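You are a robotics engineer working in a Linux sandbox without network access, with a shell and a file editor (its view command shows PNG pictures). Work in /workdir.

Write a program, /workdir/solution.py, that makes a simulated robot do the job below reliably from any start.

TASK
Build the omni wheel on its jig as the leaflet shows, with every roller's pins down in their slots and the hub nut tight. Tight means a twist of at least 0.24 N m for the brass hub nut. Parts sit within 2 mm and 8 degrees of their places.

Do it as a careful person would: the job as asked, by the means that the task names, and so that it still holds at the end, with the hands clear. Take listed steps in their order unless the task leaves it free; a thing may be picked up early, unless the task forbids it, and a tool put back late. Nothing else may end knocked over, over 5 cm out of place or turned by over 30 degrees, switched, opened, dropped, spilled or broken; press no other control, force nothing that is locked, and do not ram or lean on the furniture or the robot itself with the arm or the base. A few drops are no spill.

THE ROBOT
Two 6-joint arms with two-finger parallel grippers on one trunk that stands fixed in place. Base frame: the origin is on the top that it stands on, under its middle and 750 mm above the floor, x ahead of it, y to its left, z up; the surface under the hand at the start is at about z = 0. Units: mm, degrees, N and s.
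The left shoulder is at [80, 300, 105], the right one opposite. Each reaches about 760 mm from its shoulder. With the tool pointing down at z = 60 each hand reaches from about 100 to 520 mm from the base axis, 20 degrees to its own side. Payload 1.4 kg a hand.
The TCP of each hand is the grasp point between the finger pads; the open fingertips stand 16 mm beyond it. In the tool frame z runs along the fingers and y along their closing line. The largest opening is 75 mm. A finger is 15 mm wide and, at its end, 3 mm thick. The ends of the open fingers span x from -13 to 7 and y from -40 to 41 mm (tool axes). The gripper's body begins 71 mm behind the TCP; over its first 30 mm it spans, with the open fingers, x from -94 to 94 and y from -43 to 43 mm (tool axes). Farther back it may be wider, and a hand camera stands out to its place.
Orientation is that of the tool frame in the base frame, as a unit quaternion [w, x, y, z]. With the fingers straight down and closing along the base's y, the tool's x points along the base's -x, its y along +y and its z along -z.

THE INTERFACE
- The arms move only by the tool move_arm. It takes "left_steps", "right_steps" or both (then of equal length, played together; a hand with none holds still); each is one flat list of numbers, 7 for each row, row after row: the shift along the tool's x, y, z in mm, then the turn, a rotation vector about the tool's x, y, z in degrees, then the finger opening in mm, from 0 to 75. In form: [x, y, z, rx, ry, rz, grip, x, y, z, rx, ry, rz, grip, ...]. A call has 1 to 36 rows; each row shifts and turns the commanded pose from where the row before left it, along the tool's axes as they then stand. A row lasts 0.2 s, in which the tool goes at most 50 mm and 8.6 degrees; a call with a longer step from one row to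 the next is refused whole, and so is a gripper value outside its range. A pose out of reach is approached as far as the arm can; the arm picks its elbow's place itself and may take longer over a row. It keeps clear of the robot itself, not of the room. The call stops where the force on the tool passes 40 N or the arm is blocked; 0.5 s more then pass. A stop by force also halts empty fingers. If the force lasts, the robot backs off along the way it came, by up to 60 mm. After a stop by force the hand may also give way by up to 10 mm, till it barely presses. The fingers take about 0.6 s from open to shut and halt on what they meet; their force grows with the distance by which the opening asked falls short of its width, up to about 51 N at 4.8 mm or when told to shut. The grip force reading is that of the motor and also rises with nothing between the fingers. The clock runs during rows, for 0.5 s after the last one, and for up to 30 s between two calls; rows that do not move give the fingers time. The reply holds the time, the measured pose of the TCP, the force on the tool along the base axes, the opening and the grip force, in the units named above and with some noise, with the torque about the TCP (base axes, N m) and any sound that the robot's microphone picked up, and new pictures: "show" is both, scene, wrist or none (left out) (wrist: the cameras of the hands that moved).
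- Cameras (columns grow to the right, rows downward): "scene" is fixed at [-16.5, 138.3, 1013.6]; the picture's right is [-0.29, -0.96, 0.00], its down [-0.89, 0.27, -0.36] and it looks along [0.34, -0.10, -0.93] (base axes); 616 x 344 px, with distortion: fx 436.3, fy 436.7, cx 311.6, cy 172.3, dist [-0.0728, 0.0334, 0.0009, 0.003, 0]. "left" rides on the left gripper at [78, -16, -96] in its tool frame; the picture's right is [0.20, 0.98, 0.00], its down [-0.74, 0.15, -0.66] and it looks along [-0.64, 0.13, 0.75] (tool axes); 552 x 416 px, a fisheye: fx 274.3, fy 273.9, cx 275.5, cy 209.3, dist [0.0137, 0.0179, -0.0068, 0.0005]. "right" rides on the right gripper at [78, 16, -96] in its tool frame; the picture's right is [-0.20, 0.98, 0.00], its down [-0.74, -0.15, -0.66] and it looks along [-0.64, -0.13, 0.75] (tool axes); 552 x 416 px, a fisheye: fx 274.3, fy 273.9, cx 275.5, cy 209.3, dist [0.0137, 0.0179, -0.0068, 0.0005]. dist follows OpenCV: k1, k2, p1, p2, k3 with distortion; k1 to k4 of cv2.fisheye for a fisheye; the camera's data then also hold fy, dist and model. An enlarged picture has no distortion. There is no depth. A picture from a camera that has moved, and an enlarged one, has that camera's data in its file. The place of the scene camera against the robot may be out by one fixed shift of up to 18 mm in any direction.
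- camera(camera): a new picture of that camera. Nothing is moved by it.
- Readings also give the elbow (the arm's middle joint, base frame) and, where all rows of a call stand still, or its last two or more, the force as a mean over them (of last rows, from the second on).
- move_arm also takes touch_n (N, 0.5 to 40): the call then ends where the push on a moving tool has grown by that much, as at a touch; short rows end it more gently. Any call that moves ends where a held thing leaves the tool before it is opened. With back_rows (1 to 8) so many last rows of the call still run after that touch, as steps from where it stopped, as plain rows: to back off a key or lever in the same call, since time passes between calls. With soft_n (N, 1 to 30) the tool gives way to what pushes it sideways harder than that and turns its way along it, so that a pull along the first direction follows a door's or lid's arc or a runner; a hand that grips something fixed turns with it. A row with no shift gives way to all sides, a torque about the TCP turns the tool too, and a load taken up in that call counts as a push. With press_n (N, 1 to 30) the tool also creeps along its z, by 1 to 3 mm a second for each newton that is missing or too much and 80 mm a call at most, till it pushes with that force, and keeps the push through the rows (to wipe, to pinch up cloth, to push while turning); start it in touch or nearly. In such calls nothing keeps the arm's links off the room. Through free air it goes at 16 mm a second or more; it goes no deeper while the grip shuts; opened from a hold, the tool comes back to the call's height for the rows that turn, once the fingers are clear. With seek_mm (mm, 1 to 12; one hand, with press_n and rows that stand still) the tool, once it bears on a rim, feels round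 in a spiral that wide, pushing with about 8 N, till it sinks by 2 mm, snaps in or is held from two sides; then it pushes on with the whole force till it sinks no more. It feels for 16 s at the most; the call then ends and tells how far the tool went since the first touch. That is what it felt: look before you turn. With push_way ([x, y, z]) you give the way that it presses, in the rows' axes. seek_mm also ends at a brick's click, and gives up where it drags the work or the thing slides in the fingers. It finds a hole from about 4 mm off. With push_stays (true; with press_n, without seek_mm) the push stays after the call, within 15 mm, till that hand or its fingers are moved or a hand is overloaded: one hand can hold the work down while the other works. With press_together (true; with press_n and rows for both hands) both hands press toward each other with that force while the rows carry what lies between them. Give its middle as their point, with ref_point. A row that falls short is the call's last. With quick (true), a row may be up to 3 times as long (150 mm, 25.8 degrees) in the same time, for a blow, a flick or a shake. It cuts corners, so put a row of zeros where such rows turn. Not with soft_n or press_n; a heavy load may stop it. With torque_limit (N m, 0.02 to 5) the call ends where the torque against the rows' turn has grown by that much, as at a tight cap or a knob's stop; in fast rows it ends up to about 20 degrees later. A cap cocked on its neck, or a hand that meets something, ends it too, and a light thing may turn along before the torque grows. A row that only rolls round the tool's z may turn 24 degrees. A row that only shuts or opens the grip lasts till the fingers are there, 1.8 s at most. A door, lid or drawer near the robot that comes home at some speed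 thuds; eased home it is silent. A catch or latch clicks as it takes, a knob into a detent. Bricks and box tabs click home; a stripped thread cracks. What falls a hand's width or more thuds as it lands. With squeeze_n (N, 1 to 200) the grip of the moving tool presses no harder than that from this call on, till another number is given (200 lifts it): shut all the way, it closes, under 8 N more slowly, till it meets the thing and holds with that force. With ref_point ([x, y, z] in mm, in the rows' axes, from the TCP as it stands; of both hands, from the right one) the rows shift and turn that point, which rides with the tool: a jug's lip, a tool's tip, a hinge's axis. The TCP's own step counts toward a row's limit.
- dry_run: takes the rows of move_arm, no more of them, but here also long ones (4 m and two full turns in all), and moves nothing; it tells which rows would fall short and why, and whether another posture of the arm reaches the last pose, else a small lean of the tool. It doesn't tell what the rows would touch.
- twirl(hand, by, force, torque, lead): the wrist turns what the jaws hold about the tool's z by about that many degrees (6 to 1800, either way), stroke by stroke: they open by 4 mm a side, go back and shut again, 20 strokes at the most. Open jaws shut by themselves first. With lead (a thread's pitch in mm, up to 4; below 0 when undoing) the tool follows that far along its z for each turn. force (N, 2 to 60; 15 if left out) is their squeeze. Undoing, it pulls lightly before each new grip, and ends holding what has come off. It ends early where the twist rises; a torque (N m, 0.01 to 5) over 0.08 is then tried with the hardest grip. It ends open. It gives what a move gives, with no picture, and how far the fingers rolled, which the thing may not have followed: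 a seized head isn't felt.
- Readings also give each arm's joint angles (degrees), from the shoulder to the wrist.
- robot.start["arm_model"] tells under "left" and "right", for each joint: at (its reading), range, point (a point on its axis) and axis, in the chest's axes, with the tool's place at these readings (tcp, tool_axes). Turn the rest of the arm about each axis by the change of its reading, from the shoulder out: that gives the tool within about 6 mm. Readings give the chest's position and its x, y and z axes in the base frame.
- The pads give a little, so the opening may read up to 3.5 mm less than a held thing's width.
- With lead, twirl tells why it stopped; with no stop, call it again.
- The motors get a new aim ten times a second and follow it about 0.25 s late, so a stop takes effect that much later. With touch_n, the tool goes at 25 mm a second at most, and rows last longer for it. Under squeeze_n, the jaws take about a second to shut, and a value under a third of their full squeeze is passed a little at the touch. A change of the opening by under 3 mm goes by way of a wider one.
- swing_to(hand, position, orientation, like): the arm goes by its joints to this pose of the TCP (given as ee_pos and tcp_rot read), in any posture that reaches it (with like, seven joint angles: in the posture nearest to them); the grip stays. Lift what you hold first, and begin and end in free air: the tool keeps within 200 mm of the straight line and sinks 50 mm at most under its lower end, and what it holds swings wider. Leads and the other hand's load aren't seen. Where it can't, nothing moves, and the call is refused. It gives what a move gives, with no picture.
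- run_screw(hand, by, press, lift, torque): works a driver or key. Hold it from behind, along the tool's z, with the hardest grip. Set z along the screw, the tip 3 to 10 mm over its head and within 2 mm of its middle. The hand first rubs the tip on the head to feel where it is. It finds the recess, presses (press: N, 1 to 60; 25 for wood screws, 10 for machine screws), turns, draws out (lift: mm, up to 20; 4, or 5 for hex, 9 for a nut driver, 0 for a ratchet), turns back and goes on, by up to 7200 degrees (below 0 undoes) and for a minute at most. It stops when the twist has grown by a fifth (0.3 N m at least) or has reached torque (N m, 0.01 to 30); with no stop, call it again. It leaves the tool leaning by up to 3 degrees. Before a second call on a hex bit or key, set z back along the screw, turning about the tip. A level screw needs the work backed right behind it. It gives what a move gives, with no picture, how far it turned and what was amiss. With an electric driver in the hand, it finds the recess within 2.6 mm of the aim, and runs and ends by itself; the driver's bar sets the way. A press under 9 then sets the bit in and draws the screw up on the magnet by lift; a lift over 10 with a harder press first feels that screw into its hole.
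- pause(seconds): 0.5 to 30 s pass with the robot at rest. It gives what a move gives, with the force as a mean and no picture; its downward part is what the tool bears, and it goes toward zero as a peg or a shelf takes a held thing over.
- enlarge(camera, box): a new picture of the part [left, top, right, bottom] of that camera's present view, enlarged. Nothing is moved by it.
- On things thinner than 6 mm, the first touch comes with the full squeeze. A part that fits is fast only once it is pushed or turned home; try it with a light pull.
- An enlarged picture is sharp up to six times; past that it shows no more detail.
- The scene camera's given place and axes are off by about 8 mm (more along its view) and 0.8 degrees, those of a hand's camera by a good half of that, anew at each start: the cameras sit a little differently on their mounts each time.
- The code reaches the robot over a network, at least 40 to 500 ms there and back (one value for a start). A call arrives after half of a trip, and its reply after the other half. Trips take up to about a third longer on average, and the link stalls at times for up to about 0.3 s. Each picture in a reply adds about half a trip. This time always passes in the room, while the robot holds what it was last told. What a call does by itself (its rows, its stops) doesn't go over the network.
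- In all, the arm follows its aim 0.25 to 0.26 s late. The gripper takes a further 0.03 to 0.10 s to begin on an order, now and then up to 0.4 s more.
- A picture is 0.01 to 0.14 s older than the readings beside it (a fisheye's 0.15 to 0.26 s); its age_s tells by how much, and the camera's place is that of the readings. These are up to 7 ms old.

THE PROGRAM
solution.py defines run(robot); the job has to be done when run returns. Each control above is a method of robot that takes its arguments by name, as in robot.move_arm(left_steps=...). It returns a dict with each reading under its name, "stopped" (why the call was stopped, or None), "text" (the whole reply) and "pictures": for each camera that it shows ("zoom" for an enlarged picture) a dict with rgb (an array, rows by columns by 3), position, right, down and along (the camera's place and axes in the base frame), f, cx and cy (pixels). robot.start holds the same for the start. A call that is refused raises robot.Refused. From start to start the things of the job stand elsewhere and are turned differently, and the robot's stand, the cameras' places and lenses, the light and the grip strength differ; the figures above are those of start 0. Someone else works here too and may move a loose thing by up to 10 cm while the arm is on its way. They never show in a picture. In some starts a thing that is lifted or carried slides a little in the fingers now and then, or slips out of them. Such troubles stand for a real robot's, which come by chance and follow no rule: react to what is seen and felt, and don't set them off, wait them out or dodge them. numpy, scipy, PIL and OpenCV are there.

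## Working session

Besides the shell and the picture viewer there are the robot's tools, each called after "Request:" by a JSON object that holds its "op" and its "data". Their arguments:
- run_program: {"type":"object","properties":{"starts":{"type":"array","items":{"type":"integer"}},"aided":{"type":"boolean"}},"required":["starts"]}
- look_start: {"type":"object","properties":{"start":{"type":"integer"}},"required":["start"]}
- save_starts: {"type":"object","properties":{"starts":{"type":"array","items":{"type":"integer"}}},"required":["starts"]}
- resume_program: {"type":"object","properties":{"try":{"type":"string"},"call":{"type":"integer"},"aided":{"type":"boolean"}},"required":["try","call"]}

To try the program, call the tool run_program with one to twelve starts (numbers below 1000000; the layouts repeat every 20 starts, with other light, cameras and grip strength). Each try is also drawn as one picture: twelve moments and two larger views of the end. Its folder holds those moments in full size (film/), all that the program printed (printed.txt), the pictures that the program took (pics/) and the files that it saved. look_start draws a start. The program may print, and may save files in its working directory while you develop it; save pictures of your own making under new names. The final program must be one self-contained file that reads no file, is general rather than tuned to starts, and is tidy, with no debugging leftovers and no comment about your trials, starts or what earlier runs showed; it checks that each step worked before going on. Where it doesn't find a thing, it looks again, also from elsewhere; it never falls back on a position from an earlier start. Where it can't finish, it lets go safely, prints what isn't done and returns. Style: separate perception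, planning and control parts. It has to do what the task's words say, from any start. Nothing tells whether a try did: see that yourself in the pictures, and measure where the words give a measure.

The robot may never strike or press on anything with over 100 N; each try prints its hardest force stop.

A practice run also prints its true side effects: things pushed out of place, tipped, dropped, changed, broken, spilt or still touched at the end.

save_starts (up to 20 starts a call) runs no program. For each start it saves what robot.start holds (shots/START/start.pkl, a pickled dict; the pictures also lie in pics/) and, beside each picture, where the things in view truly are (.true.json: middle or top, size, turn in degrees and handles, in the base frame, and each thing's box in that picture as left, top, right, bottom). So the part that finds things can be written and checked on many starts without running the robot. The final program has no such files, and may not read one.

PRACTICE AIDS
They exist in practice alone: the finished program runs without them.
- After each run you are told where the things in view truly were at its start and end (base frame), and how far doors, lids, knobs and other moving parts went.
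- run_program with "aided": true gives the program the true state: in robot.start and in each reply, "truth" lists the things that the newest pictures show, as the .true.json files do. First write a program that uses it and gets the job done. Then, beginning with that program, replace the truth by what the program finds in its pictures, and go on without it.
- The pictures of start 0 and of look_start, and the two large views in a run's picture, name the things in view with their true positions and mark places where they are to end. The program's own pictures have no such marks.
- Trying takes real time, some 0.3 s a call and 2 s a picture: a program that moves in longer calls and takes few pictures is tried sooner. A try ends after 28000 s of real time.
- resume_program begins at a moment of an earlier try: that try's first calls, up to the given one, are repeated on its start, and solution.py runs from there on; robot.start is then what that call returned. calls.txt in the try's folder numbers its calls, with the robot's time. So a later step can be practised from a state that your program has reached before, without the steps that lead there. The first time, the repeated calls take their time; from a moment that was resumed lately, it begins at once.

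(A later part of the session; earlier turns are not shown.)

Request:
{"op": "run_program", "data": {"starts": [1,2,5,7,8,14,15,17], "aided": true}}

```text
start 1: the program ran to its end; ended at 41 s after 32 calls; force stops 0; side effects: none; picture: runs/007_start1/film.png
truly, at the start (base frame, mm): steel wheel jig middle [372.0, 83.0, 13.0], turned 132.0 degrees; grey hub plate middle [230.0, 356.0, 34.0], turned -107.0 degrees; blue middle plate middle [317.0, 467.0, 15.0], turned -93.0 degrees; white cover plate middle [367.0, 319.0, 11.0], turned -117.0 degrees; red roller middle [263.0, -87.0, 14.0], turned -179.0 degrees; red roller middle [264.0, -169.0, 14.0], turned -179.0 degrees; red roller middle [265.0, -251.0, 14.0], turned -179.0 degrees; red roller middle [325.0, -86.0, 14.0], turned -179.0 degrees; red roller middle [326.0, -168.0, 14.0], turned -179.0 degrees; red roller middle [327.0, -250.0, 14.0], turned -179.0 degrees; red roller middle [387.0, -86.0, 14.0], turned -179.0 degrees; red roller middle [388.0, -168.0, 14.0], turned -179.0 degrees; red roller middle [389.0, -250.0, 14.0], turned -179.0 degrees; red roller middle [449.0, -85.0, 14.0], turned -179.0 degrees; red roller middle [450.0, -167.0, 14.0], turned -179.0 degrees; red roller middle [451.0, -249.0, 14.0], turned -179.0 degrees
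truly, at the end (base frame, mm): steel wheel jig middle [372.0, 83.0, 13.0], turned 132.0 degrees; grey hub plate middle [230.0, 356.0, 34.0], turned -107.0 degrees; blue middle plate middle [317.0, 467.0, 15.0], turned -93.0 degrees; white cover plate middle [367.0, 319.0, 11.0], turned -117.0 degrees; red roller middle [263.0, -87.0, 14.0], turned -179.0 degrees; red roller middle [264.0, -169.0, 14.0], turned -179.0 degrees; red roller middle [265.0, -251.0, 14.0], turned -179.0 degrees; red roller middle [325.0, -86.0, 14.0], turned -179.0 degrees; red roller middle [326.0, -168.0, 14.0], turned -179.0 degrees; red roller middle [327.0, -250.0, 14.0], turned -179.0 degrees; red roller middle [387.0, -86.0, 14.0], turned -179.0 degrees; red roller middle [388.0, -168.0, 14.0], turned -179.0 degrees; red roller middle [389.0, -250.0, 14.0], turned -179.0 degrees; red roller middle [449.0, -85.0, 14.0], turned -179.0 degrees; red roller middle [450.0, -167.0, 14.0], turned -179.0 degrees; red roller middle [451.0, -249.0, 14.0], turned -179.0 degrees

start 2: the program ran to its end; ended at 41 s after 32 calls; force stops 0; side effects: none; picture: runs/007_start2/film.png
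truly, at the start (base frame, mm): steel wheel jig middle [171.0, 116.0, 13.0], turned 84.0 degrees; grey hub plate middle [276.0, 360.0, 34.0], turned -90.0 degrees; blue middle plate middle [271.0, 503.0, 15.0], turned -87.0 degrees; white cover plate middle [340.0, 128.0, 7.0], turned -13.0 degrees; red roller middle [267.0, -43.0, 14.0], turned -180.0 degrees; red roller middle [267.0, -125.0, 14.0], turned 180.0 degrees; red roller middle [267.0, -207.0, 14.0], turned -180.0 degrees; red roller middle [329.0, -43.0, 14.0], turned -180.0 degrees; red roller middle [329.0, -125.0, 14.0], turned -180.0 degrees; red roller middle [329.0, -207.0, 14.0], turned -180.0 degrees; red roller middle [391.0, -43.0, 14.0], turned -180.0 degrees; red roller middle [391.0, -125.0, 14.0], turned -180.0 degrees; red roller middle [391.0, -207.0, 14.0], turned -180.0 degrees; red roller middle [453.0, -43.0, 14.0], turned -180.0 degrees; red roller middle [453.0, -125.0, 14.0], turned -180.0 degrees; red roller middle [453.0, -207.0, 14.0], turned -180.0 degrees
truly, at the end (base frame, mm): steel wheel jig middle [171.0, 116.0, 13.0], turned 84.0 degrees; grey hub plate middle [276.0, 360.0, 34.0], turned -90.0 degrees; blue middle plate middle [271.0, 503.0, 15.0], turned -87.0 degrees; white cover plate middle [340.0, 128.0, 7.0], turned -13.0 degrees; red roller middle [267.0, -43.0, 14.0], turned -180.0 degrees; red roller middle [267.0, -125.0, 14.0], turned 180.0 degrees; red roller middle [267.0, -207.0, 14.0], turned -180.0 degrees; red roller middle [329.0, -43.0, 14.0], turned -180.0 degrees; red roller middle [329.0, -125.0, 14.0], turned -180.0 degrees; red roller middle [329.0, -207.0, 14.0], turned -180.0 degrees; red roller middle [391.0, -43.0, 14.0], turned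 -180.0 degrees; red roller middle [391.0, -125.0, 14.0], turned -180.0 degrees; red roller middle [391.0, -207.0, 14.0], turned -180.0 degrees; red roller middle [453.0, -43.0, 14.0], turned -180.0 degrees; red roller middle [453.0, -125.0, 14.0], turned -180.0 degrees; red roller middle [453.0, -207.0, 14.0], turned -180.0 degrees

start 5: the program ran to its end; ended at 55 s after 32 calls; force stops 0; side effects: none; picture: runs/007_start5/film.png
truly, at the start (base frame, mm): steel wheel jig middle [278.0, 130.0, 13.0], turned 165.0 degrees; grey hub plate middle [202.0, 360.0, 34.0], turned -92.0 degrees; blue middle plate middle [258.0, 491.0, 15.0], turned -78.0 degrees; white cover plate middle [344.0, 360.0, 11.0], turned -102.0 degrees; red roller middle [200.0, -42.0, 14.0], turned -176.0 degrees; red roller middle [205.0, -124.0, 14.0], turned -176.0 degrees; red roller middle [210.0, -206.0, 14.0], turned -176.0 degrees; red roller middle [262.0, -38.0, 14.0], turned -176.0 degrees; red roller middle [267.0, -120.0, 14.0], turned -176.0 degrees; red roller middle [272.0, -202.0, 14.0], turned -176.0 degrees; red roller middle [324.0, -35.0, 14.0], turned -176.0 degrees; red roller middle [329.0, -116.0, 14.0], turned -176.0 degrees; red roller middle [334.0, -198.0, 14.0], turned -176.0 degrees; red roller middle [386.0, -31.0, 14.0], turned -176.0 degrees; red roller middle [391.0, -113.0, 14.0], turned -176.0 degrees; red roller middle [396.0, -194.0, 14.0], turned -176.0 degrees
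truly, at the end (base frame, mm): steel wheel jig middle [278.0, 130.0, 13.0], turned 165.0 degrees; grey hub plate middle [202.0, 360.0, 34.0], turned -92.0 degrees; blue middle plate middle [258.0, 491.0, 15.0], turned -78.0 degrees; white cover plate middle [344.0, 360.0, 11.0], turned -102.0 degrees; red roller middle [200.0, -42.0, 14.0], turned -176.0 degrees; red roller middle [205.0, -124.0, 14.0], turned -176.0 degrees; red roller middle [210.0, -206.0, 14.0], turned -176.0 degrees; red roller middle [262.0, -38.0, 14.0], turned -176.0 degrees; red roller middle [267.0, -120.0, 14.0], turned -176.0 degrees; red roller middle [272.0, -202.0, 14.0], turned -176.0 degrees; red roller middle [324.0, -35.0, 14.0], turned -176.0 degrees; red roller middle [329.0, -116.0, 14.0], turned -176.0 degrees; red roller middle [334.0, -198.0, 14.0], turned -176.0 degrees; red roller middle [386.0, -31.0, 14.0], turned -176.0 degrees; red roller middle [391.0, -113.0, 14.0], turned -176.0 degrees; red roller middle [396.0, -194.0, 14.0], turned -176.0 degrees

start 7: the program ran to its end; ended at 44 s after 32 calls; force stops 0; side effects: none; picture: runs/007_start7/film.png
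truly, at the start (base frame, mm): steel wheel jig middle [377.0, 87.0, 13.0], turned 7.0 degrees; grey hub plate middle [288.0, 309.0, 34.0], turned -90.0 degrees; blue middle plate middle [340.0, 441.0, 15.0], turned -76.0 degrees; white cover plate middle [430.0, 313.0, 11.0], turned -100.0 degrees; red roller middle [250.0, -183.0, 14.0], turned -177.0 degrees; red roller middle [255.0, -265.0, 14.0], turned -177.0 degrees; red roller middle [307.0, -98.0, 14.0], turned -177.0 degrees; red roller middle [312.0, -179.0, 14.0], turned -177.0 degrees; red roller middle [317.0, -261.0, 14.0], turned -177.0 degrees; red roller middle [369.0, -94.0, 14.0], turned -177.0 degrees; red roller middle [374.0, -176.0, 14.0], turned -177.0 degrees; red roller middle [379.0, -257.0, 14.0], turned -177.0 degrees; red roller middle [431.0, -90.0, 14.0], turned -177.0 degrees; red roller middle [436.0, -172.0, 14.0], turned -177.0 degrees; red roller middle [441.0, -254.0, 14.0], turned -177.0 degrees; brass hub nut middle [184.0, 193.0, 7.0], turned -36.0 degrees
truly, at the end (base frame, mm): steel wheel jig middle [377.0, 87.0, 13.0], turned 7.0 degrees; grey hub plate middle [288.0, 309.0, 34.0], turned -90.0 degrees; blue middle plate middle [340.0, 441.0, 15.0], turned -76.0 degrees; white cover plate middle [430.0, 313.0, 11.0], turned -100.0 degrees; red roller middle [245.0, -101.0, 14.0], turned -177.0 degrees; red roller middle [250.0, -183.0, 14.0], turned -177.0 degrees; red roller middle [255.0, -265.0, 14.0], turned -177.0 degrees; red roller middle [307.0, -98.0, 14.0], turned -177.0 degrees; red roller middle [312.0, -179.0, 14.0], turned -177.0 degrees; red roller middle [317.0, -261.0, 14.0], turned -177.0 degrees; red roller middle [369.0, -94.0, 14.0], turned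 -177.0 degrees; red roller middle [374.0, -176.0, 14.0], turned -177.0 degrees; red roller middle [379.0, -257.0, 14.0], turned -177.0 degrees; red roller middle [431.0, -90.0, 14.0], turned -177.0 degrees; red roller middle [436.0, -172.0, 14.0], turned -177.0 degrees; red roller middle [441.0, -254.0, 14.0], turned -177.0 degrees

start 8: the program ran to its end; ended at 40 s after 32 calls; force stops 0; side effects: none; picture: runs/007_start8/film.png
truly, at the start (base frame, mm): steel wheel jig middle [168.0, 156.0, 13.0], turned -83.0 degrees; grey hub plate middle [259.0, 367.0, 34.0], turned -93.0 degrees; blue middle plate middle [317.0, 496.0, 15.0], turned -79.0 degrees; white cover plate middle [401.0, 364.0, 11.0], turned -103.0 degrees; red roller middle [259.0, -48.0, 14.0], turned 177.0 degrees; red roller middle [255.0, -130.0, 14.0], turned 177.0 degrees; red roller middle [251.0, -212.0, 14.0], turned 177.0 degrees; red roller middle [321.0, -51.0, 14.0], turned 177.0 degrees; red roller middle [317.0, -133.0, 14.0], turned 177.0 degrees; red roller middle [313.0, -215.0, 14.0], turned 177.0 degrees; red roller middle [383.0, -54.0, 14.0], turned 177.0 degrees; red roller middle [379.0, -136.0, 14.0], turned 177.0 degrees; red roller middle [375.0, -218.0, 14.0], turned 177.0 degrees; red roller middle [445.0, -57.0, 14.0], turned 177.0 degrees; red roller middle [441.0, -139.0, 14.0], turned 177.0 degrees; red roller middle [437.0, -221.0, 14.0], turned 177.0 degrees
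truly, at the end (base frame, mm): steel wheel jig middle [168.0, 156.0, 13.0], turned -83.0 degrees; grey hub plate middle [259.0, 367.0, 34.0], turned -93.0 degrees; blue middle plate middle [317.0, 496.0, 15.0], turned -79.0 degrees; white cover plate middle [401.0, 364.0, 11.0], turned -103.0 degrees; red roller middle [259.0, -48.0, 14.0], turned 177.0 degrees; red roller middle [255.0, -130.0, 14.0], turned 177.0 degrees; red roller middle [251.0, -212.0, 14.0], turned 177.0 degrees; red roller middle [317.0, -133.0, 14.0], turned 177.0 degrees; red roller middle [313.0, -215.0, 14.0], turned 177.0 degrees; red roller middle [383.0, -54.0, 14.0], turned 177.0 degrees; red roller middle [379.0, -136.0, 14.0], turned 177.0 degrees; red roller middle [375.0, -218.0, 14.0], turned 177.0 degrees; red roller middle [445.0, -57.0, 14.0], turned 177.0 degrees; red roller middle [441.0, -139.0, 14.0], turned 177.0 degrees; red roller middle [437.0, -221.0, 14.0], turned 177.0 degrees; brass hub nut middle [634.0, 416.0, 7.0], turned 11.0 degrees

start 14: the program ran to its end; ended at 41 s after 32 calls; force stops 0; side effects: none; picture: runs/007_start14/film.png
truly, at the start (base frame, mm): steel wheel jig middle [424.0, 46.0, 13.0], turned -97.0 degrees; grey hub plate middle [283.0, 261.0, 34.0], turned -90.0 degrees; blue middle plate middle [335.0, 393.0, 15.0], turned -76.0 degrees; white cover plate middle [425.0, 265.0, 11.0], turned -100.0 degrees; red roller middle [252.0, -134.0, 14.0], turned -177.0 degrees; red roller middle [257.0, -215.0, 14.0], turned -177.0 degrees; red roller middle [261.0, -297.0, 14.0], turned -177.0 degrees; red roller middle [314.0, -130.0, 14.0], turned -177.0 degrees; red roller middle [318.0, -212.0, 14.0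], turned -177.0 degrees; red roller middle [323.0, -294.0, 14.0], turned -177.0 degrees; red roller middle [376.0, -127.0, 14.0], turned -177.0 degrees; red roller middle [380.0, -209.0, 14.0], turned -177.0 degrees; red roller middle [385.0, -291.0, 14.0], turned -177.0 degrees; red roller middle [438.0, -123.0, 14.0], turned -177.0 degrees; red roller middle [442.0, -205.0, 14.0], turned -177.0 degrees; red roller middle [447.0, -287.0, 14.0], turned -177.0 degrees
truly, at the end (base frame, mm): steel wheel jig middle [424.0, 46.0, 13.0], turned -97.0 degrees; grey hub plate middle [283.0, 261.0, 34.0], turned -90.0 degrees; blue middle plate middle [335.0, 393.0, 15.0], turned -76.0 degrees; white cover plate middle [425.0, 265.0, 11.0], turned -100.0 degrees; red roller middle [252.0, -134.0, 14.0], turned -177.0 degrees; red roller middle [257.0, -215.0, 14.0], turned -177.0 degrees; red roller middle [261.0, -297.0, 14.0], turned -177.0 degrees; red roller middle [314.0, -130.0, 14.0], turned -177.0 degrees; red roller middle [318.0, -212.0, 14.0], turned -177.0 degrees; red roller middle [323.0, -294.0, 14.0], turned -177.0 degrees; red roller middle [376.0, -127.0, 14.0], turned -177.0 degrees; red roller middle [380.0, -209.0, 14.0], turned -177.0 degrees; red roller middle [385.0, -291.0, 14.0], turned -177.0 degrees; red roller middle [438.0, -123.0, 14.0], turned -177.0 degrees; red roller middle [442.0, -205.0, 14.0], turned -177.0 degrees; red roller middle [447.0, -287.0, 14.0], turned -177.0 degrees

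start 15: the program ran to its end; ended at 43 s after 32 calls; force stops 0; side effects: none; picture: runs/007_start15/film.png
truly, at the start (base frame, mm): steel wheel jig middle [271.0, 166.0, 13.0], turned -7.0 degrees; grey hub plate middle [270.0, 356.0, 34.0], turned -94.0 degrees; blue middle plate middle [331.0, 485.0, 15.0], turned -80.0 degrees; white cover plate middle [412.0, 351.0, 11.0], turned -104.0 degrees; red roller middle [251.0, -43.0, 14.0], turned -178.0 degrees; red roller middle [255.0, -125.0, 14.0], turned -178.0 degrees; red roller middle [258.0, -207.0, 14.0], turned -178.0 degrees; red roller middle [313.0, -40.0, 14.0], turned -178.0 degrees; red roller middle [317.0, -122.0, 14.0], turned -178.0 degrees; red roller middle [320.0, -204.0, 14.0], turned -178.0 degrees; red roller middle [375.0, -38.0, 14.0], turned -178.0 degrees; red roller middle [378.0, -120.0, 14.0], turned -178.0 degrees; red roller middle [382.0, -202.0, 14.0], turned -178.0 degrees; red roller middle [437.0, -36.0, 14.0], turned -178.0 degrees; red roller middle [440.0, -118.0, 14.0], turned -178.0 degrees; red roller middle [444.0, -200.0, 14.0], turned -178.0 degrees
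truly, at the end (base frame, mm): steel wheel jig middle [271.0, 166.0, 13.0], turned -7.0 degrees; grey hub plate middle [270.0, 356.0, 34.0], turned -94.0 degrees; blue middle plate middle [331.0, 485.0, 15.0], turned -80.0 degrees; white cover plate middle [412.0, 351.0, 11.0], turned -104.0 degrees; red roller middle [251.0, -43.0, 14.0], turned -178.0 degrees; red roller middle [255.0, -125.0, 14.0], turned -178.0 degrees; red roller middle [258.0, -207.0, 14.0], turned -178.0 degrees; red roller middle [313.0, -40.0, 14.0], turned -178.0 degrees; red roller middle [317.0, -122.0, 14.0], turned -178.0 degrees; red roller middle [320.0, -204.0, 14.0], turned -178.0 degrees; red roller middle [375.0, -38.0, 14.0], turned -178.0 degrees; red roller middle [378.0, -120.0, 14.0], turned -178.0 degrees; red roller middle [382.0, -202.0, 14.0], turned -178.0 degrees; red roller middle [437.0, -36.0, 14.0], turned -178.0 degrees; red roller middle [440.0, -118.0, 14.0], turned -178.0 degrees; red roller middle [444.0, -200.0, 14.0], turned -178.0 degrees

start 17: the program ran to its end; ended at 48 s after 32 calls; force stops 0; side effects: none; picture: runs/007_start17/film.png
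truly, at the start (base frame, mm): steel wheel jig middle [178.0, 70.0, 13.0], turned 42.0 degrees; grey hub plate middle [273.0, 339.0, 34.0], turned -93.0 degrees; blue middle plate middle [331.0, 468.0, 15.0], turned -79.0 degrees; white cover plate middle [405.0, 104.0, 7.0], turned 96.0 degrees; red roller middle [267.0, -93.0, 14.0], turned -180.0 degrees; red roller middle [267.0, -175.0, 14.0], turned -180.0 degrees; red roller middle [267.0, -257.0, 14.0], turned 180.0 degrees; red roller middle [329.0, -93.0, 14.0], turned -180.0 degrees; red roller middle [329.0, -175.0, 14.0], turned -180.0 degrees; red roller middle [329.0, -257.0, 14.0], turned -180.0 degrees; red roller middle [391.0, -93.0, 14.0], turned -180.0 degrees; red roller middle [391.0, -175.0, 14.0], turned -180.0 degrees; red roller middle [391.0, -257.0, 14.0], turned -180.0 degrees; red roller middle [453.0, -93.0, 14.0], turned -180.0 degrees; red roller middle [453.0, -175.0, 14.0], turned -180.0 degrees; red roller middle [453.0, -257.0, 14.0], turned -180.0 degrees
truly, at the end (base frame, mm): steel wheel jig middle [178.0, 70.0, 13.0], turned 42.0 degrees; grey hub plate middle [273.0, 339.0, 34.0], turned -93.0 degrees; blue middle plate middle [331.0, 468.0, 15.0], turned -79.0 degrees; white cover plate middle [405.0, 104.0, 7.0], turned 96.0 degrees; red roller middle [267.0, -93.0, 14.0], turned -180.0 degrees; red roller middle [267.0, -175.0, 14.0], turned -180.0 degrees; red roller middle [267.0, -257.0, 14.0], turned 180.0 degrees; red roller middle [329.0, -93.0, 14.0], turned -180.0 degrees; red roller middle [329.0, -175.0, 14.0], turned -180.0 degrees; red roller middle [329.0, -257.0, 14.0], turned -180.0 degrees; red roller middle [391.0, -93.0, 14.0], turned -180.0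 degrees; red roller middle [391.0, -175.0, 14.0], turned -180.0 degrees; red roller middle [391.0, -257.0, 14.0], turned -180.0 degrees; red roller middle [453.0, -93.0, 14.0], turned -180.0 degrees; red roller middle [453.0, -175.0, 14.0], turned -180.0 degrees; red roller middle [453.0, -257.0, 14.0], turned -180.0 degrees
```

```bash
cd /workdir; for d in runs/00[7-9]* runs/01*; do echo $d; grep -v '^ *$' $d/printed.txt; done
```

```text
runs/007_start1
[c8 p3 t8] left 4 0.07 [-5.07 -0.94 -2.55] [-0.33 -0.    0.3 ]
[c25 p10 t31] right 4 0.15 [-2.66  1.54 -2.96] [-0.01 -0.   -0.18]
runs/007_start14
[c8 p3 t8] left 4 0.07 [-3.89 -2.86  0.83] [ 0.07 -0.    0.12]
[c25 p10 t30] right 4 0.04 [-2.52  2.49 -2.19] [-0.03 -0.    0.06]
runs/007_start15
[c8 p3 t9] left 4 0.14 [-7.22 -1.85  4.08] [-0.03 -0.   -0.09]
[c25 p10 t32] right 2 0.03 [-8.62  1.62  3.48] [-0.08 -0.    0.13]
runs/007_start17
[c8 p3 t10] left 3 0.04 [ 0.18 -1.63 -1.56] [ 0.18 -0.   -0.21]
[c25 p10 t36] right 4 0.14 [ 1.35  4.53 -2.17] [-0.08 -0.    0.38]
runs/007_start2
[c8 p3 t8] left 4 0.14 [-12.78   2.27   2.4 ] [-0.54 -0.    0.52]
[c25 p10 t30] right 4 0.15 [-0.4   2.54  3.56] [-0.13 -0.    0.13]
runs/007_start5
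[c8 p3 t11] left 4 0.08 [ 2.55 -1.12  1.62] [ 0.05 -0.   -0.28]
[c25 p10 t41] right 4 0.06 [-1.85 -3.   -0.85] [ 0.06 -0.    0.01]
runs/007_start7
[c8 p3 t9] left 4 0.07 [-2.5   6.73  3.83] [ 0.26 -0.   -0.08]
[c25 p10 t33] right 4 0.1 [-2.71  0.27  1.15] [-0.07 -0.   -0.19]
runs/007_start8
[c8 p3 t8] left 4 0.08 [ 3.14 -6.51 -5.9 ] [ 0.05 -0.   -0.21]
[c25 p10 t30] right 3 0.02 [-1.33  0.19 -4.1 ] [-0.09 -0.    0.03]
runs/01*grep: runs/01*/printed.txt: No such file or directory
```

```bash
cd /workdir && ls && ls src runs && cat mk.sh && wc -l src/*.py && cat src/a_geom.py src/b_shape.py
```

```text
cad.py
dev.py
mk.sh
pics
runs
shots
solution.py
src
start0
t1.py
t2.py
t3.py
t4.py
t5.py
t6.py
t7.py
v
runs:
002_start0
003_start0
004_start0
005_start4
006_start6
007_start1
007_start14
007_start15
007_start17
007_start2
007_start5
007_start7
007_start8

src:
a_geom.py
b_shape.py
c_view.py
d_find.py
e_kin.py
g_arm.py
x1.py
x2.py
x3.py
x4.py
xbase.py
z_dev.py
#!/bin/sh
cd /workdir/src; cat [a-w]_*.py "$@" > ../solution.py; cd ..; python3 -c "import solution"
   76 src/a_geom.py
  282 src/b_shape.py
  169 src/c_view.py
   55 src/d_find.py
  123 src/e_kin.py
  157 src/g_arm.py
   31 src/x1.py
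   26 src/x2.py
   20 src/x3.py
   15 src/x4.py
   79 src/xbase.py
   28 src/z_dev.py
 1061 total
"""Builds the omni wheel on its jig.

The arms' readings are too rough for the fits, so every grasp and insertion is
steered by the hand cameras: the parts' drawings are fitted to enlarged
pictures, and the held part is brought to its place as the camera sees both.
"""
import cv2
import numpy as np
from scipy.spatial.transform import Rotation

# =============================================================================
# Geometry (mm and degrees; a pose is a 4 x 4 matrix)
# =============================================================================

UP = np.array([0.0, 0.0, 1.0])
DOWN = np.diag([-1.0, 1.0, -1.0])  # the tool with its fingers straight down
norm = np.linalg.norm
inv = np.linalg.inv


def rot(vector):
    return Rotation.from_rotvec(np.radians(np.asarray(vector, float))).as_matrix()


def rotvec(T):
    return Rotation.from_matrix(T[..., :3, :3]).as_rotvec(degrees=True)


def pose(position=(0, 0, 0), R=None):
    T = np.eye(4)
    T[:3, 3] = position
    if R is not None:
        T[:3, :3] = R
    return T


def spin(angle, position=(0, 0, 0)):
    return pose(position, rot([0, 0, angle]))


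def raised(T, height):
    return pose([0, 0, height]) @ T


def apply(T, points):
    return np.asarray(points, float) @ T[:3, :3].T + T[:3, 3]


def unit(v):
    v = np.asarray(v, float)
    return v / np.maximum(norm(v, axis=-1, keepdims=True), 1e-12)


def wrap(angle, period=360.0):
    return (angle + period / 2) % period - period / 2


def bearing(v):
    return np.degrees(np.arctan2(v[1], v[0]))


def heading(angle):
    return np.array([np.cos(np.radians(angle)), np.sin(np.radians(angle)), 0.0])


def turn_between(a, b):
    """The shortest rotation vector that takes direction a to direction b."""
    axis = np.cross(a, b)
    return unit(axis) * np.degrees(np.arctan2(norm(axis), np.dot(a, b)))


def jacobian(function, x):
    here = function(x)
    return np.array([(function(x + 1e-3 * e) - here) / 1e-3 for e in np.eye(len(x))]).T


# =============================================================================
# Perception: drawings of the parts
# =============================================================================


def ring(radius, n=48, phase=0.0):
    a = np.radians(phase) + np.arange(n) * 2 * np.pi / n
    return radius * np.c_[np.cos(a), np.sin(a)]


def hexagon(across_flats):
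    return ring(across_flats / np.sqrt(3), 6, 30)


def sixfold(outline, phase):
    return [outline @ rot([0, 0, phase + 60 * k])[:2, :2].T for k in range(6)]


class Shape:
    """A part made of upright prisms and turned bodies, with the edges that a camera sees."""

    CELL, HALF, LAYER = 0.25, 64.0, 0.5  # the grid that tells what hides what

    def __init__(self, bottom, top, radius, period=60.0, spacing=1.5):
        self.bottom, self.top, self.radius = bottom, top, radius
        self.period, self.spacing = period, spacing  # period: its symmetry; 0 if round
        side = int(2 * self.HALF / self.CELL)
        self.solid = np.zeros((int((top - bottom) / self.LAYER) + 1, side, side), bool)
        self.edges = np.zeros((0, 12))  # point, tangent and the normals of both faces
        self.profiles = np.zeros((0, 3))  # height, radius and slope of turned bodies
        self.prisms = []
        self.members = []  # the parts of an assembly, with their poses

    def _cells(self, xy):
        return (xy + self.HALF) / self.CELL

    def fill(self, outline, z0, z1, hole=False):
        mask = np.zeros(self.solid.shape[1:], np.uint8)
        cv2.fillPoly(mask, [np.int32(np.round(self._cells(outline) * 16))], 1, shift=4)
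        mask = (cv2.dilate if hole else cv2.erode)(mask, np.ones((3, 3), np.uint8)) > 0
        levels = self.bottom + (np.arange(len(self.solid)) + 0.5) * self.LAYER
        for k in np.flatnonzero((levels > z0) & (levels <= z1)):
            self.solid[k][mask] = not hole
        if not hole:
            self.prisms.append((outline, z0, z1))

    def contains(self, P):
        ij = np.clip(np.rint(self._cells(P[..., :2])), 0, self.solid.shape[1] - 1).astype(int)
        k = np.floor((P[..., 2] - self.bottom) / self.LAYER).astype(int)
        inside = (k >= 0) & (k < len(self.solid))
        return inside & self.solid[np.where(inside, k, 0), ij[..., 1], ij[..., 0]]

    def line(self, a, b, face1, face2):
        a, b = np.asarray(a, float), np.asarray(b, float)
        n = max(1, round(norm(b - a) / self.spacing))
        points = a + (b - a) * ((np.arange(n) + 0.5) / n)[:, None]
        rest = np.tile(np.r_[unit(b - a), face1, face2], (n, 1))
        self.edges = np.vstack([self.edges, np.c_[points, rest]])

    def rim(self, outline, z, face, closed=True):
        """A level edge; the material lies to the left of the outline."""
        ends = np.roll(outline, -1, 0) if closed else outline[1:]
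        for a, b in zip(outline, ends):
            self.line([*a, z], [*b, z], unit([b[1] - a[1], a[0] - b[0], 0]), face)

    def corners(self, outline, z0, z1):
        d = unit(np.roll(outline, -1, 0) - outline)
        walls = np.c_[d[:, 1], -d[:, 0], np.zeros(len(d))]
        for point, after, before in zip(outline, walls, np.roll(walls, 1, 0)):
            if np.cross(before, after)[2] > 0.7:
                self.line([*point, z0], [*point, z1], before, after)

    def turned(self, heights, radii):
        heights, radii = np.asarray(heights, float), np.asarray(radii, float)
        z = np.linspace(heights[0], heights[-1], 2 + round(np.ptp(heights) / self.spacing))
        r = np.interp(z, heights, radii)
        self.profiles = np.vstack([self.profiles, np.c_[z, r, np.gradient(r, z)][1:-1]])
        for k in range(len(heights) - 1):
            self.fill(ring(min(radii[k:k + 2])), heights[k], heights[k + 1])

    def disc(self, radius, z0, z1, foot=-UP):
        self.turned([z0, z1], [radius, radius])
        n = max(16, round(2 * np.pi * radius / self.spacing))
        outline = ring(radius / np.cos(np.pi / n), n)
        self.rim(outline, z1, UP)
        self.rim(outline, z0, foot)

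    def stack(self, part, height):
        self.members.append((part, pose([0, 0, height])))
        first = round((height - self.bottom) / self.LAYER)
        self.solid[first:first + len(part.solid)] |= part.solid

    def lay(self, part, T):
        """Adds a turned part that lies on its side."""
        self.members.append((part, T))
        along, radii = part.profiles[:, :2].T
        for z in np.arange(-radii.max() + 0.5, radii.max() - 1, 1.0):
            half = np.sqrt(np.maximum(radii ** 2 - max(abs(z), abs(z + 1)) ** 2, 0))
            side = half[:, None] * np.cross(UP, T[:3, 2])
            middle = T[:3, 3] + along[:, None] * T[:3, 2]
            outline = np.vstack([middle + side, (middle - side)[::-1]])[:, :2]
            self.fill(outline, T[2, 3] + z, T[2, 3] + z + 1)

    def facing(self, eye):
        P, D = self.edges[:, :3], self.edges[:, 3:6]
        view = unit(eye - P)
        a, b = (view * self.edges[:, 6:9]).sum(1), (view * self.edges[:, 9:]).sum(1)
        keep = np.maximum(a, b) > 0.06
        found = [(P[keep], D[keep], np.minimum(a, b)[keep] < 0)]
        z, r, slope = self.profiles.T
        cosine = (r + slope * (eye[2] - z)) / max(np.hypot(*eye[:2]), 1e-6)
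        z, r, slope, cosine = (v[abs(cosine) < 0.9] for v in (z, r, slope, cosine))
        for side in (-1, 1):
            angle = np.arctan2(eye[1], eye[0]) + side * np.arccos(cosine)
            out = np.c_[np.cos(angle), np.sin(angle)]
            found.append((np.c_[out * r[:, None], z], np.c_[out * slope[:, None], np.ones(len(z))],
                          np.ones(len(z), bool)))
        for part, T in self.members:
            P, D, outline = part.facing(apply(inv(T), eye))
            thin = slice(None, None, max(1, round(self.spacing / part.spacing)))
            found.append((apply(T, P[thin]), D[thin] @ T[:3, :3].T, outline[thin]))
        return [np.concatenate(column) for column in zip(*found)]

    def visible(self, eye):
        """The points and tangents of the edges seen from eye, and which lie on an outline."""
        P, D, outline = self.facing(eye)
        view = unit(eye - P)
        free = np.arange(len(P))
        reach = np.arange(0.9, 1.5 * (self.top - self.bottom), 0.8)
        for part in np.array_split(reach, 1 + len(reach) // 12):
            rays = P[free, None] + view[free, None] * part[:, None]
            free = free[~self.contains(rays).any(1)]
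        return P[free], D[free], outline[free]


# All parts share one frame: the origin under the axis, hexagon corners at 30 degrees.
RIM, BOSS, SPOKE = 58.8, 23.9, 3.93  # radii, and a spoke's half width
GAP, SLOT, SLOT_END = 17.83, 2.3, 23.25  # half widths of a roller's gap and slots
ROLLER_CIRCLE, ROLLER_RADIUS, ROLLER_END, ROLLER_HALF, PIN = 50.0, 9.88, 7.5, 17.0, 2.0
# Heights over the jig's foot.
HUB_SEAT, MIDDLE_SEAT, COVER_SEAT, NUT_SEAT = 16.0, 31.7, 53.2, 66.8
PEG_TOP, SHAFT_TOP, STUD_TOP = 25.8, 66.0, 76.0
SLOT_TOPS = (31.5, 53.0)
PIN_SUNK = 3.0  # a seated roller's axis under the top of its slots
TRAY_FLOOR = 4.0


def spoke_outline(slotted):
    out, across = heading(30)[:2], heading(-60)[:2]
    half = [[np.sqrt(BOSS ** 2 - SPOKE ** 2), SPOKE], [2 * GAP + SPOKE * np.sqrt(3), SPOKE]]
    if slotted:
        half += [(ROLLER_CIRCLE + a) * out + b * across
                 for a, b in ((-SLOT, GAP), (-SLOT, SLOT_END), (SLOT, SLOT_END), (SLOT, GAP))]
    corner = 30 - np.degrees(np.arcsin(GAP / RIM))
    half = np.array(half + [RIM * heading(a)[:2] for a in np.linspace(corner, 0, 4)[:-1]])
    return np.vstack([half * [1, -1], [[RIM, 0]], half[::-1]])


def add_spokes(shape, phase, z0, z1, slotted):
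    for plain, cut in zip(sixfold(spoke_outline(False), phase),
                          sixfold(spoke_outline(slotted), phase)):
        shape.fill(cut, z0, z1)
        if slotted:
            shape.fill(plain, z0, z1 - PIN_SUNK - PIN)
        shape.rim(cut, z1, UP, closed=False)
        shape.rim(plain, z0, -UP, closed=False)
        shape.corners(plain[1:-1], z0, z1)


def add_post(shape, width, z0, z1):
    """A hexagonal post with a chamfered end."""
    body, end, shoulder = hexagon(width), hexagon(width - 2.9), z1 - 2.35
    shape.fill(body, z0, shoulder)
    shape.fill(end, shoulder, z1)
    shape.rim(body, z0, -UP)
    shape.corners(body, z0, shoulder)
    shape.rim(body, shoulder, UP)
    shape.rim(end, z1, UP)


def add_bore(shape, outline, top):
    shape.fill(outline, -1, top + 1, hole=True)
    shape.rim(outline[::-1], top, UP)
    shape.rim(outline[::-1], 0, -UP)


def draw_peg():
    shape = Shape(0, 26, 12, spacing=0.4)
    add_post(shape, 12.0, HUB_SEAT, PEG_TOP)
    return shape


def draw_jig():
    shape = Shape(0, 16, 61.5, period=0)
    shape.disc(61.5, 0, HUB_SEAT)
    return shape


def draw_hub():
    shape = Shape(0, 60, RIM)
    add_spokes(shape, 0, 0, SLOT_TOPS[0] - HUB_SEAT, slotted=True)
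    shape.disc(BOSS, 0, MIDDLE_SEAT - HUB_SEAT)
    add_post(shape, 20.0, MIDDLE_SEAT - HUB_SEAT, SHAFT_TOP - HUB_SEAT)
    shape.turned([SHAFT_TOP - HUB_SEAT, STUD_TOP - HUB_SEAT - 1], [4.8, 4.8])
    shape.rim(ring(4.0, 20), STUD_TOP - HUB_SEAT, UP)
    return shape


def draw_middle():
    shape = Shape(0, 22, RIM)
    add_spokes(shape, 0, 0, 4.0, slotted=False)
    add_spokes(shape, 30, 8.3, SLOT_TOPS[1] - MIDDLE_SEAT, slotted=True)
    shape.disc(BOSS, 0, COVER_SEAT - MIDDLE_SEAT)
    add_bore(shape, hexagon(20.45), COVER_SEAT - MIDDLE_SEAT)
    return shape


def draw_cover():
    shape = Shape(0, 14, RIM)
    add_spokes(shape, 30, 0, 4.0, slotted=False)
    shape.disc(BOSS, 0, NUT_SEAT - COVER_SEAT)
    add_bore(shape, hexagon(20.45), NUT_SEAT - COVER_SEAT)
    return shape


def draw_nut():
    shape = Shape(0, 14, 18, period=0, spacing=0.7)
    shape.disc(17.6, 0, 14)
    add_bore(shape, ring(5.0, 44), 14)
    return shape


def draw_roller():
    """The red barrel, with its axis along z."""
    shape = Shape(-17, 17, 23, period=0, spacing=0.6)
    z = np.linspace(-ROLLER_HALF, ROLLER_HALF, 15)
    shape.turned(z, ROLLER_RADIUS - (ROLLER_RADIUS - ROLLER_END) * (z / ROLLER_HALF) ** 2)
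    for side in (-1, 1):
        shape.rim(ring(ROLLER_END, 72), side * ROLLER_HALF, side * UP)
    return shape


def lying(position, angle):
    """The pose of a level roller whose axis has that bearing; its x points down."""
    return pose(position, rot([0, 0, angle]) @ rot([0, 90, 0]))


def roller_seat(layer, slot):
    angle = 60 * slot + (30, 0)[layer]
    return lying(ROLLER_CIRCLE * heading(angle) + UP * (SLOT_TOPS[layer] - PIN_SUNK), angle + 90)


PEG, JIG, HUB, MIDDLE, COVER = draw_peg(), draw_jig(), draw_hub(), draw_middle(), draw_cover()
NUT, ROLLER = draw_nut(), draw_roller()
SEATS = {HUB: HUB_SEAT, MIDDLE: MIDDLE_SEAT, COVER: COVER_SEAT, NUT: NUT_SEAT}
NAMES = {JIG: "the jig", HUB: "the grey hub plate", MIDDLE: "the blue middle plate",
         COVER: "the white cover plate", NUT: "the brass hub nut", ROLLER: "a roller"}


def draw_wheel(parts, rollers):
    """The jig with what has been put on it."""
    shape = Shape(0, max([HUB_SEAT] + [SEATS[p] + p.top for p in parts]) + 1, JIG.radius,
                  period=60.0 if parts else 0)
    shape.stack(JIG, 0)
    for part in parts:
        shape.stack(part, SEATS[part])
    for layer, slot in rollers:
        shape.lay(ROLLER, roller_seat(layer, slot))
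    return shape


# A finger in the tool's frame, level by level: z, back x, front x and thickness.
FINGER = np.array([[15.0, -8, 5, 3], [8, -13, 10, 4.3], [0, -18, 13, 5.3], [-12, -25, 14, 7],
                   [-48, -45, 16, 22], [-68, -80, 17, 23]])
APEX = np.array([5.0, 1.7, 14.5])  # the tip as the hand's camera sees it; y from the pad


def finger_levels(width, side):
    return np.array([[(x, side * (width / 2 + y), z) for x in (back, front) for y in (0, thick)]
                     for z, back, front, thick in FINGER])
```

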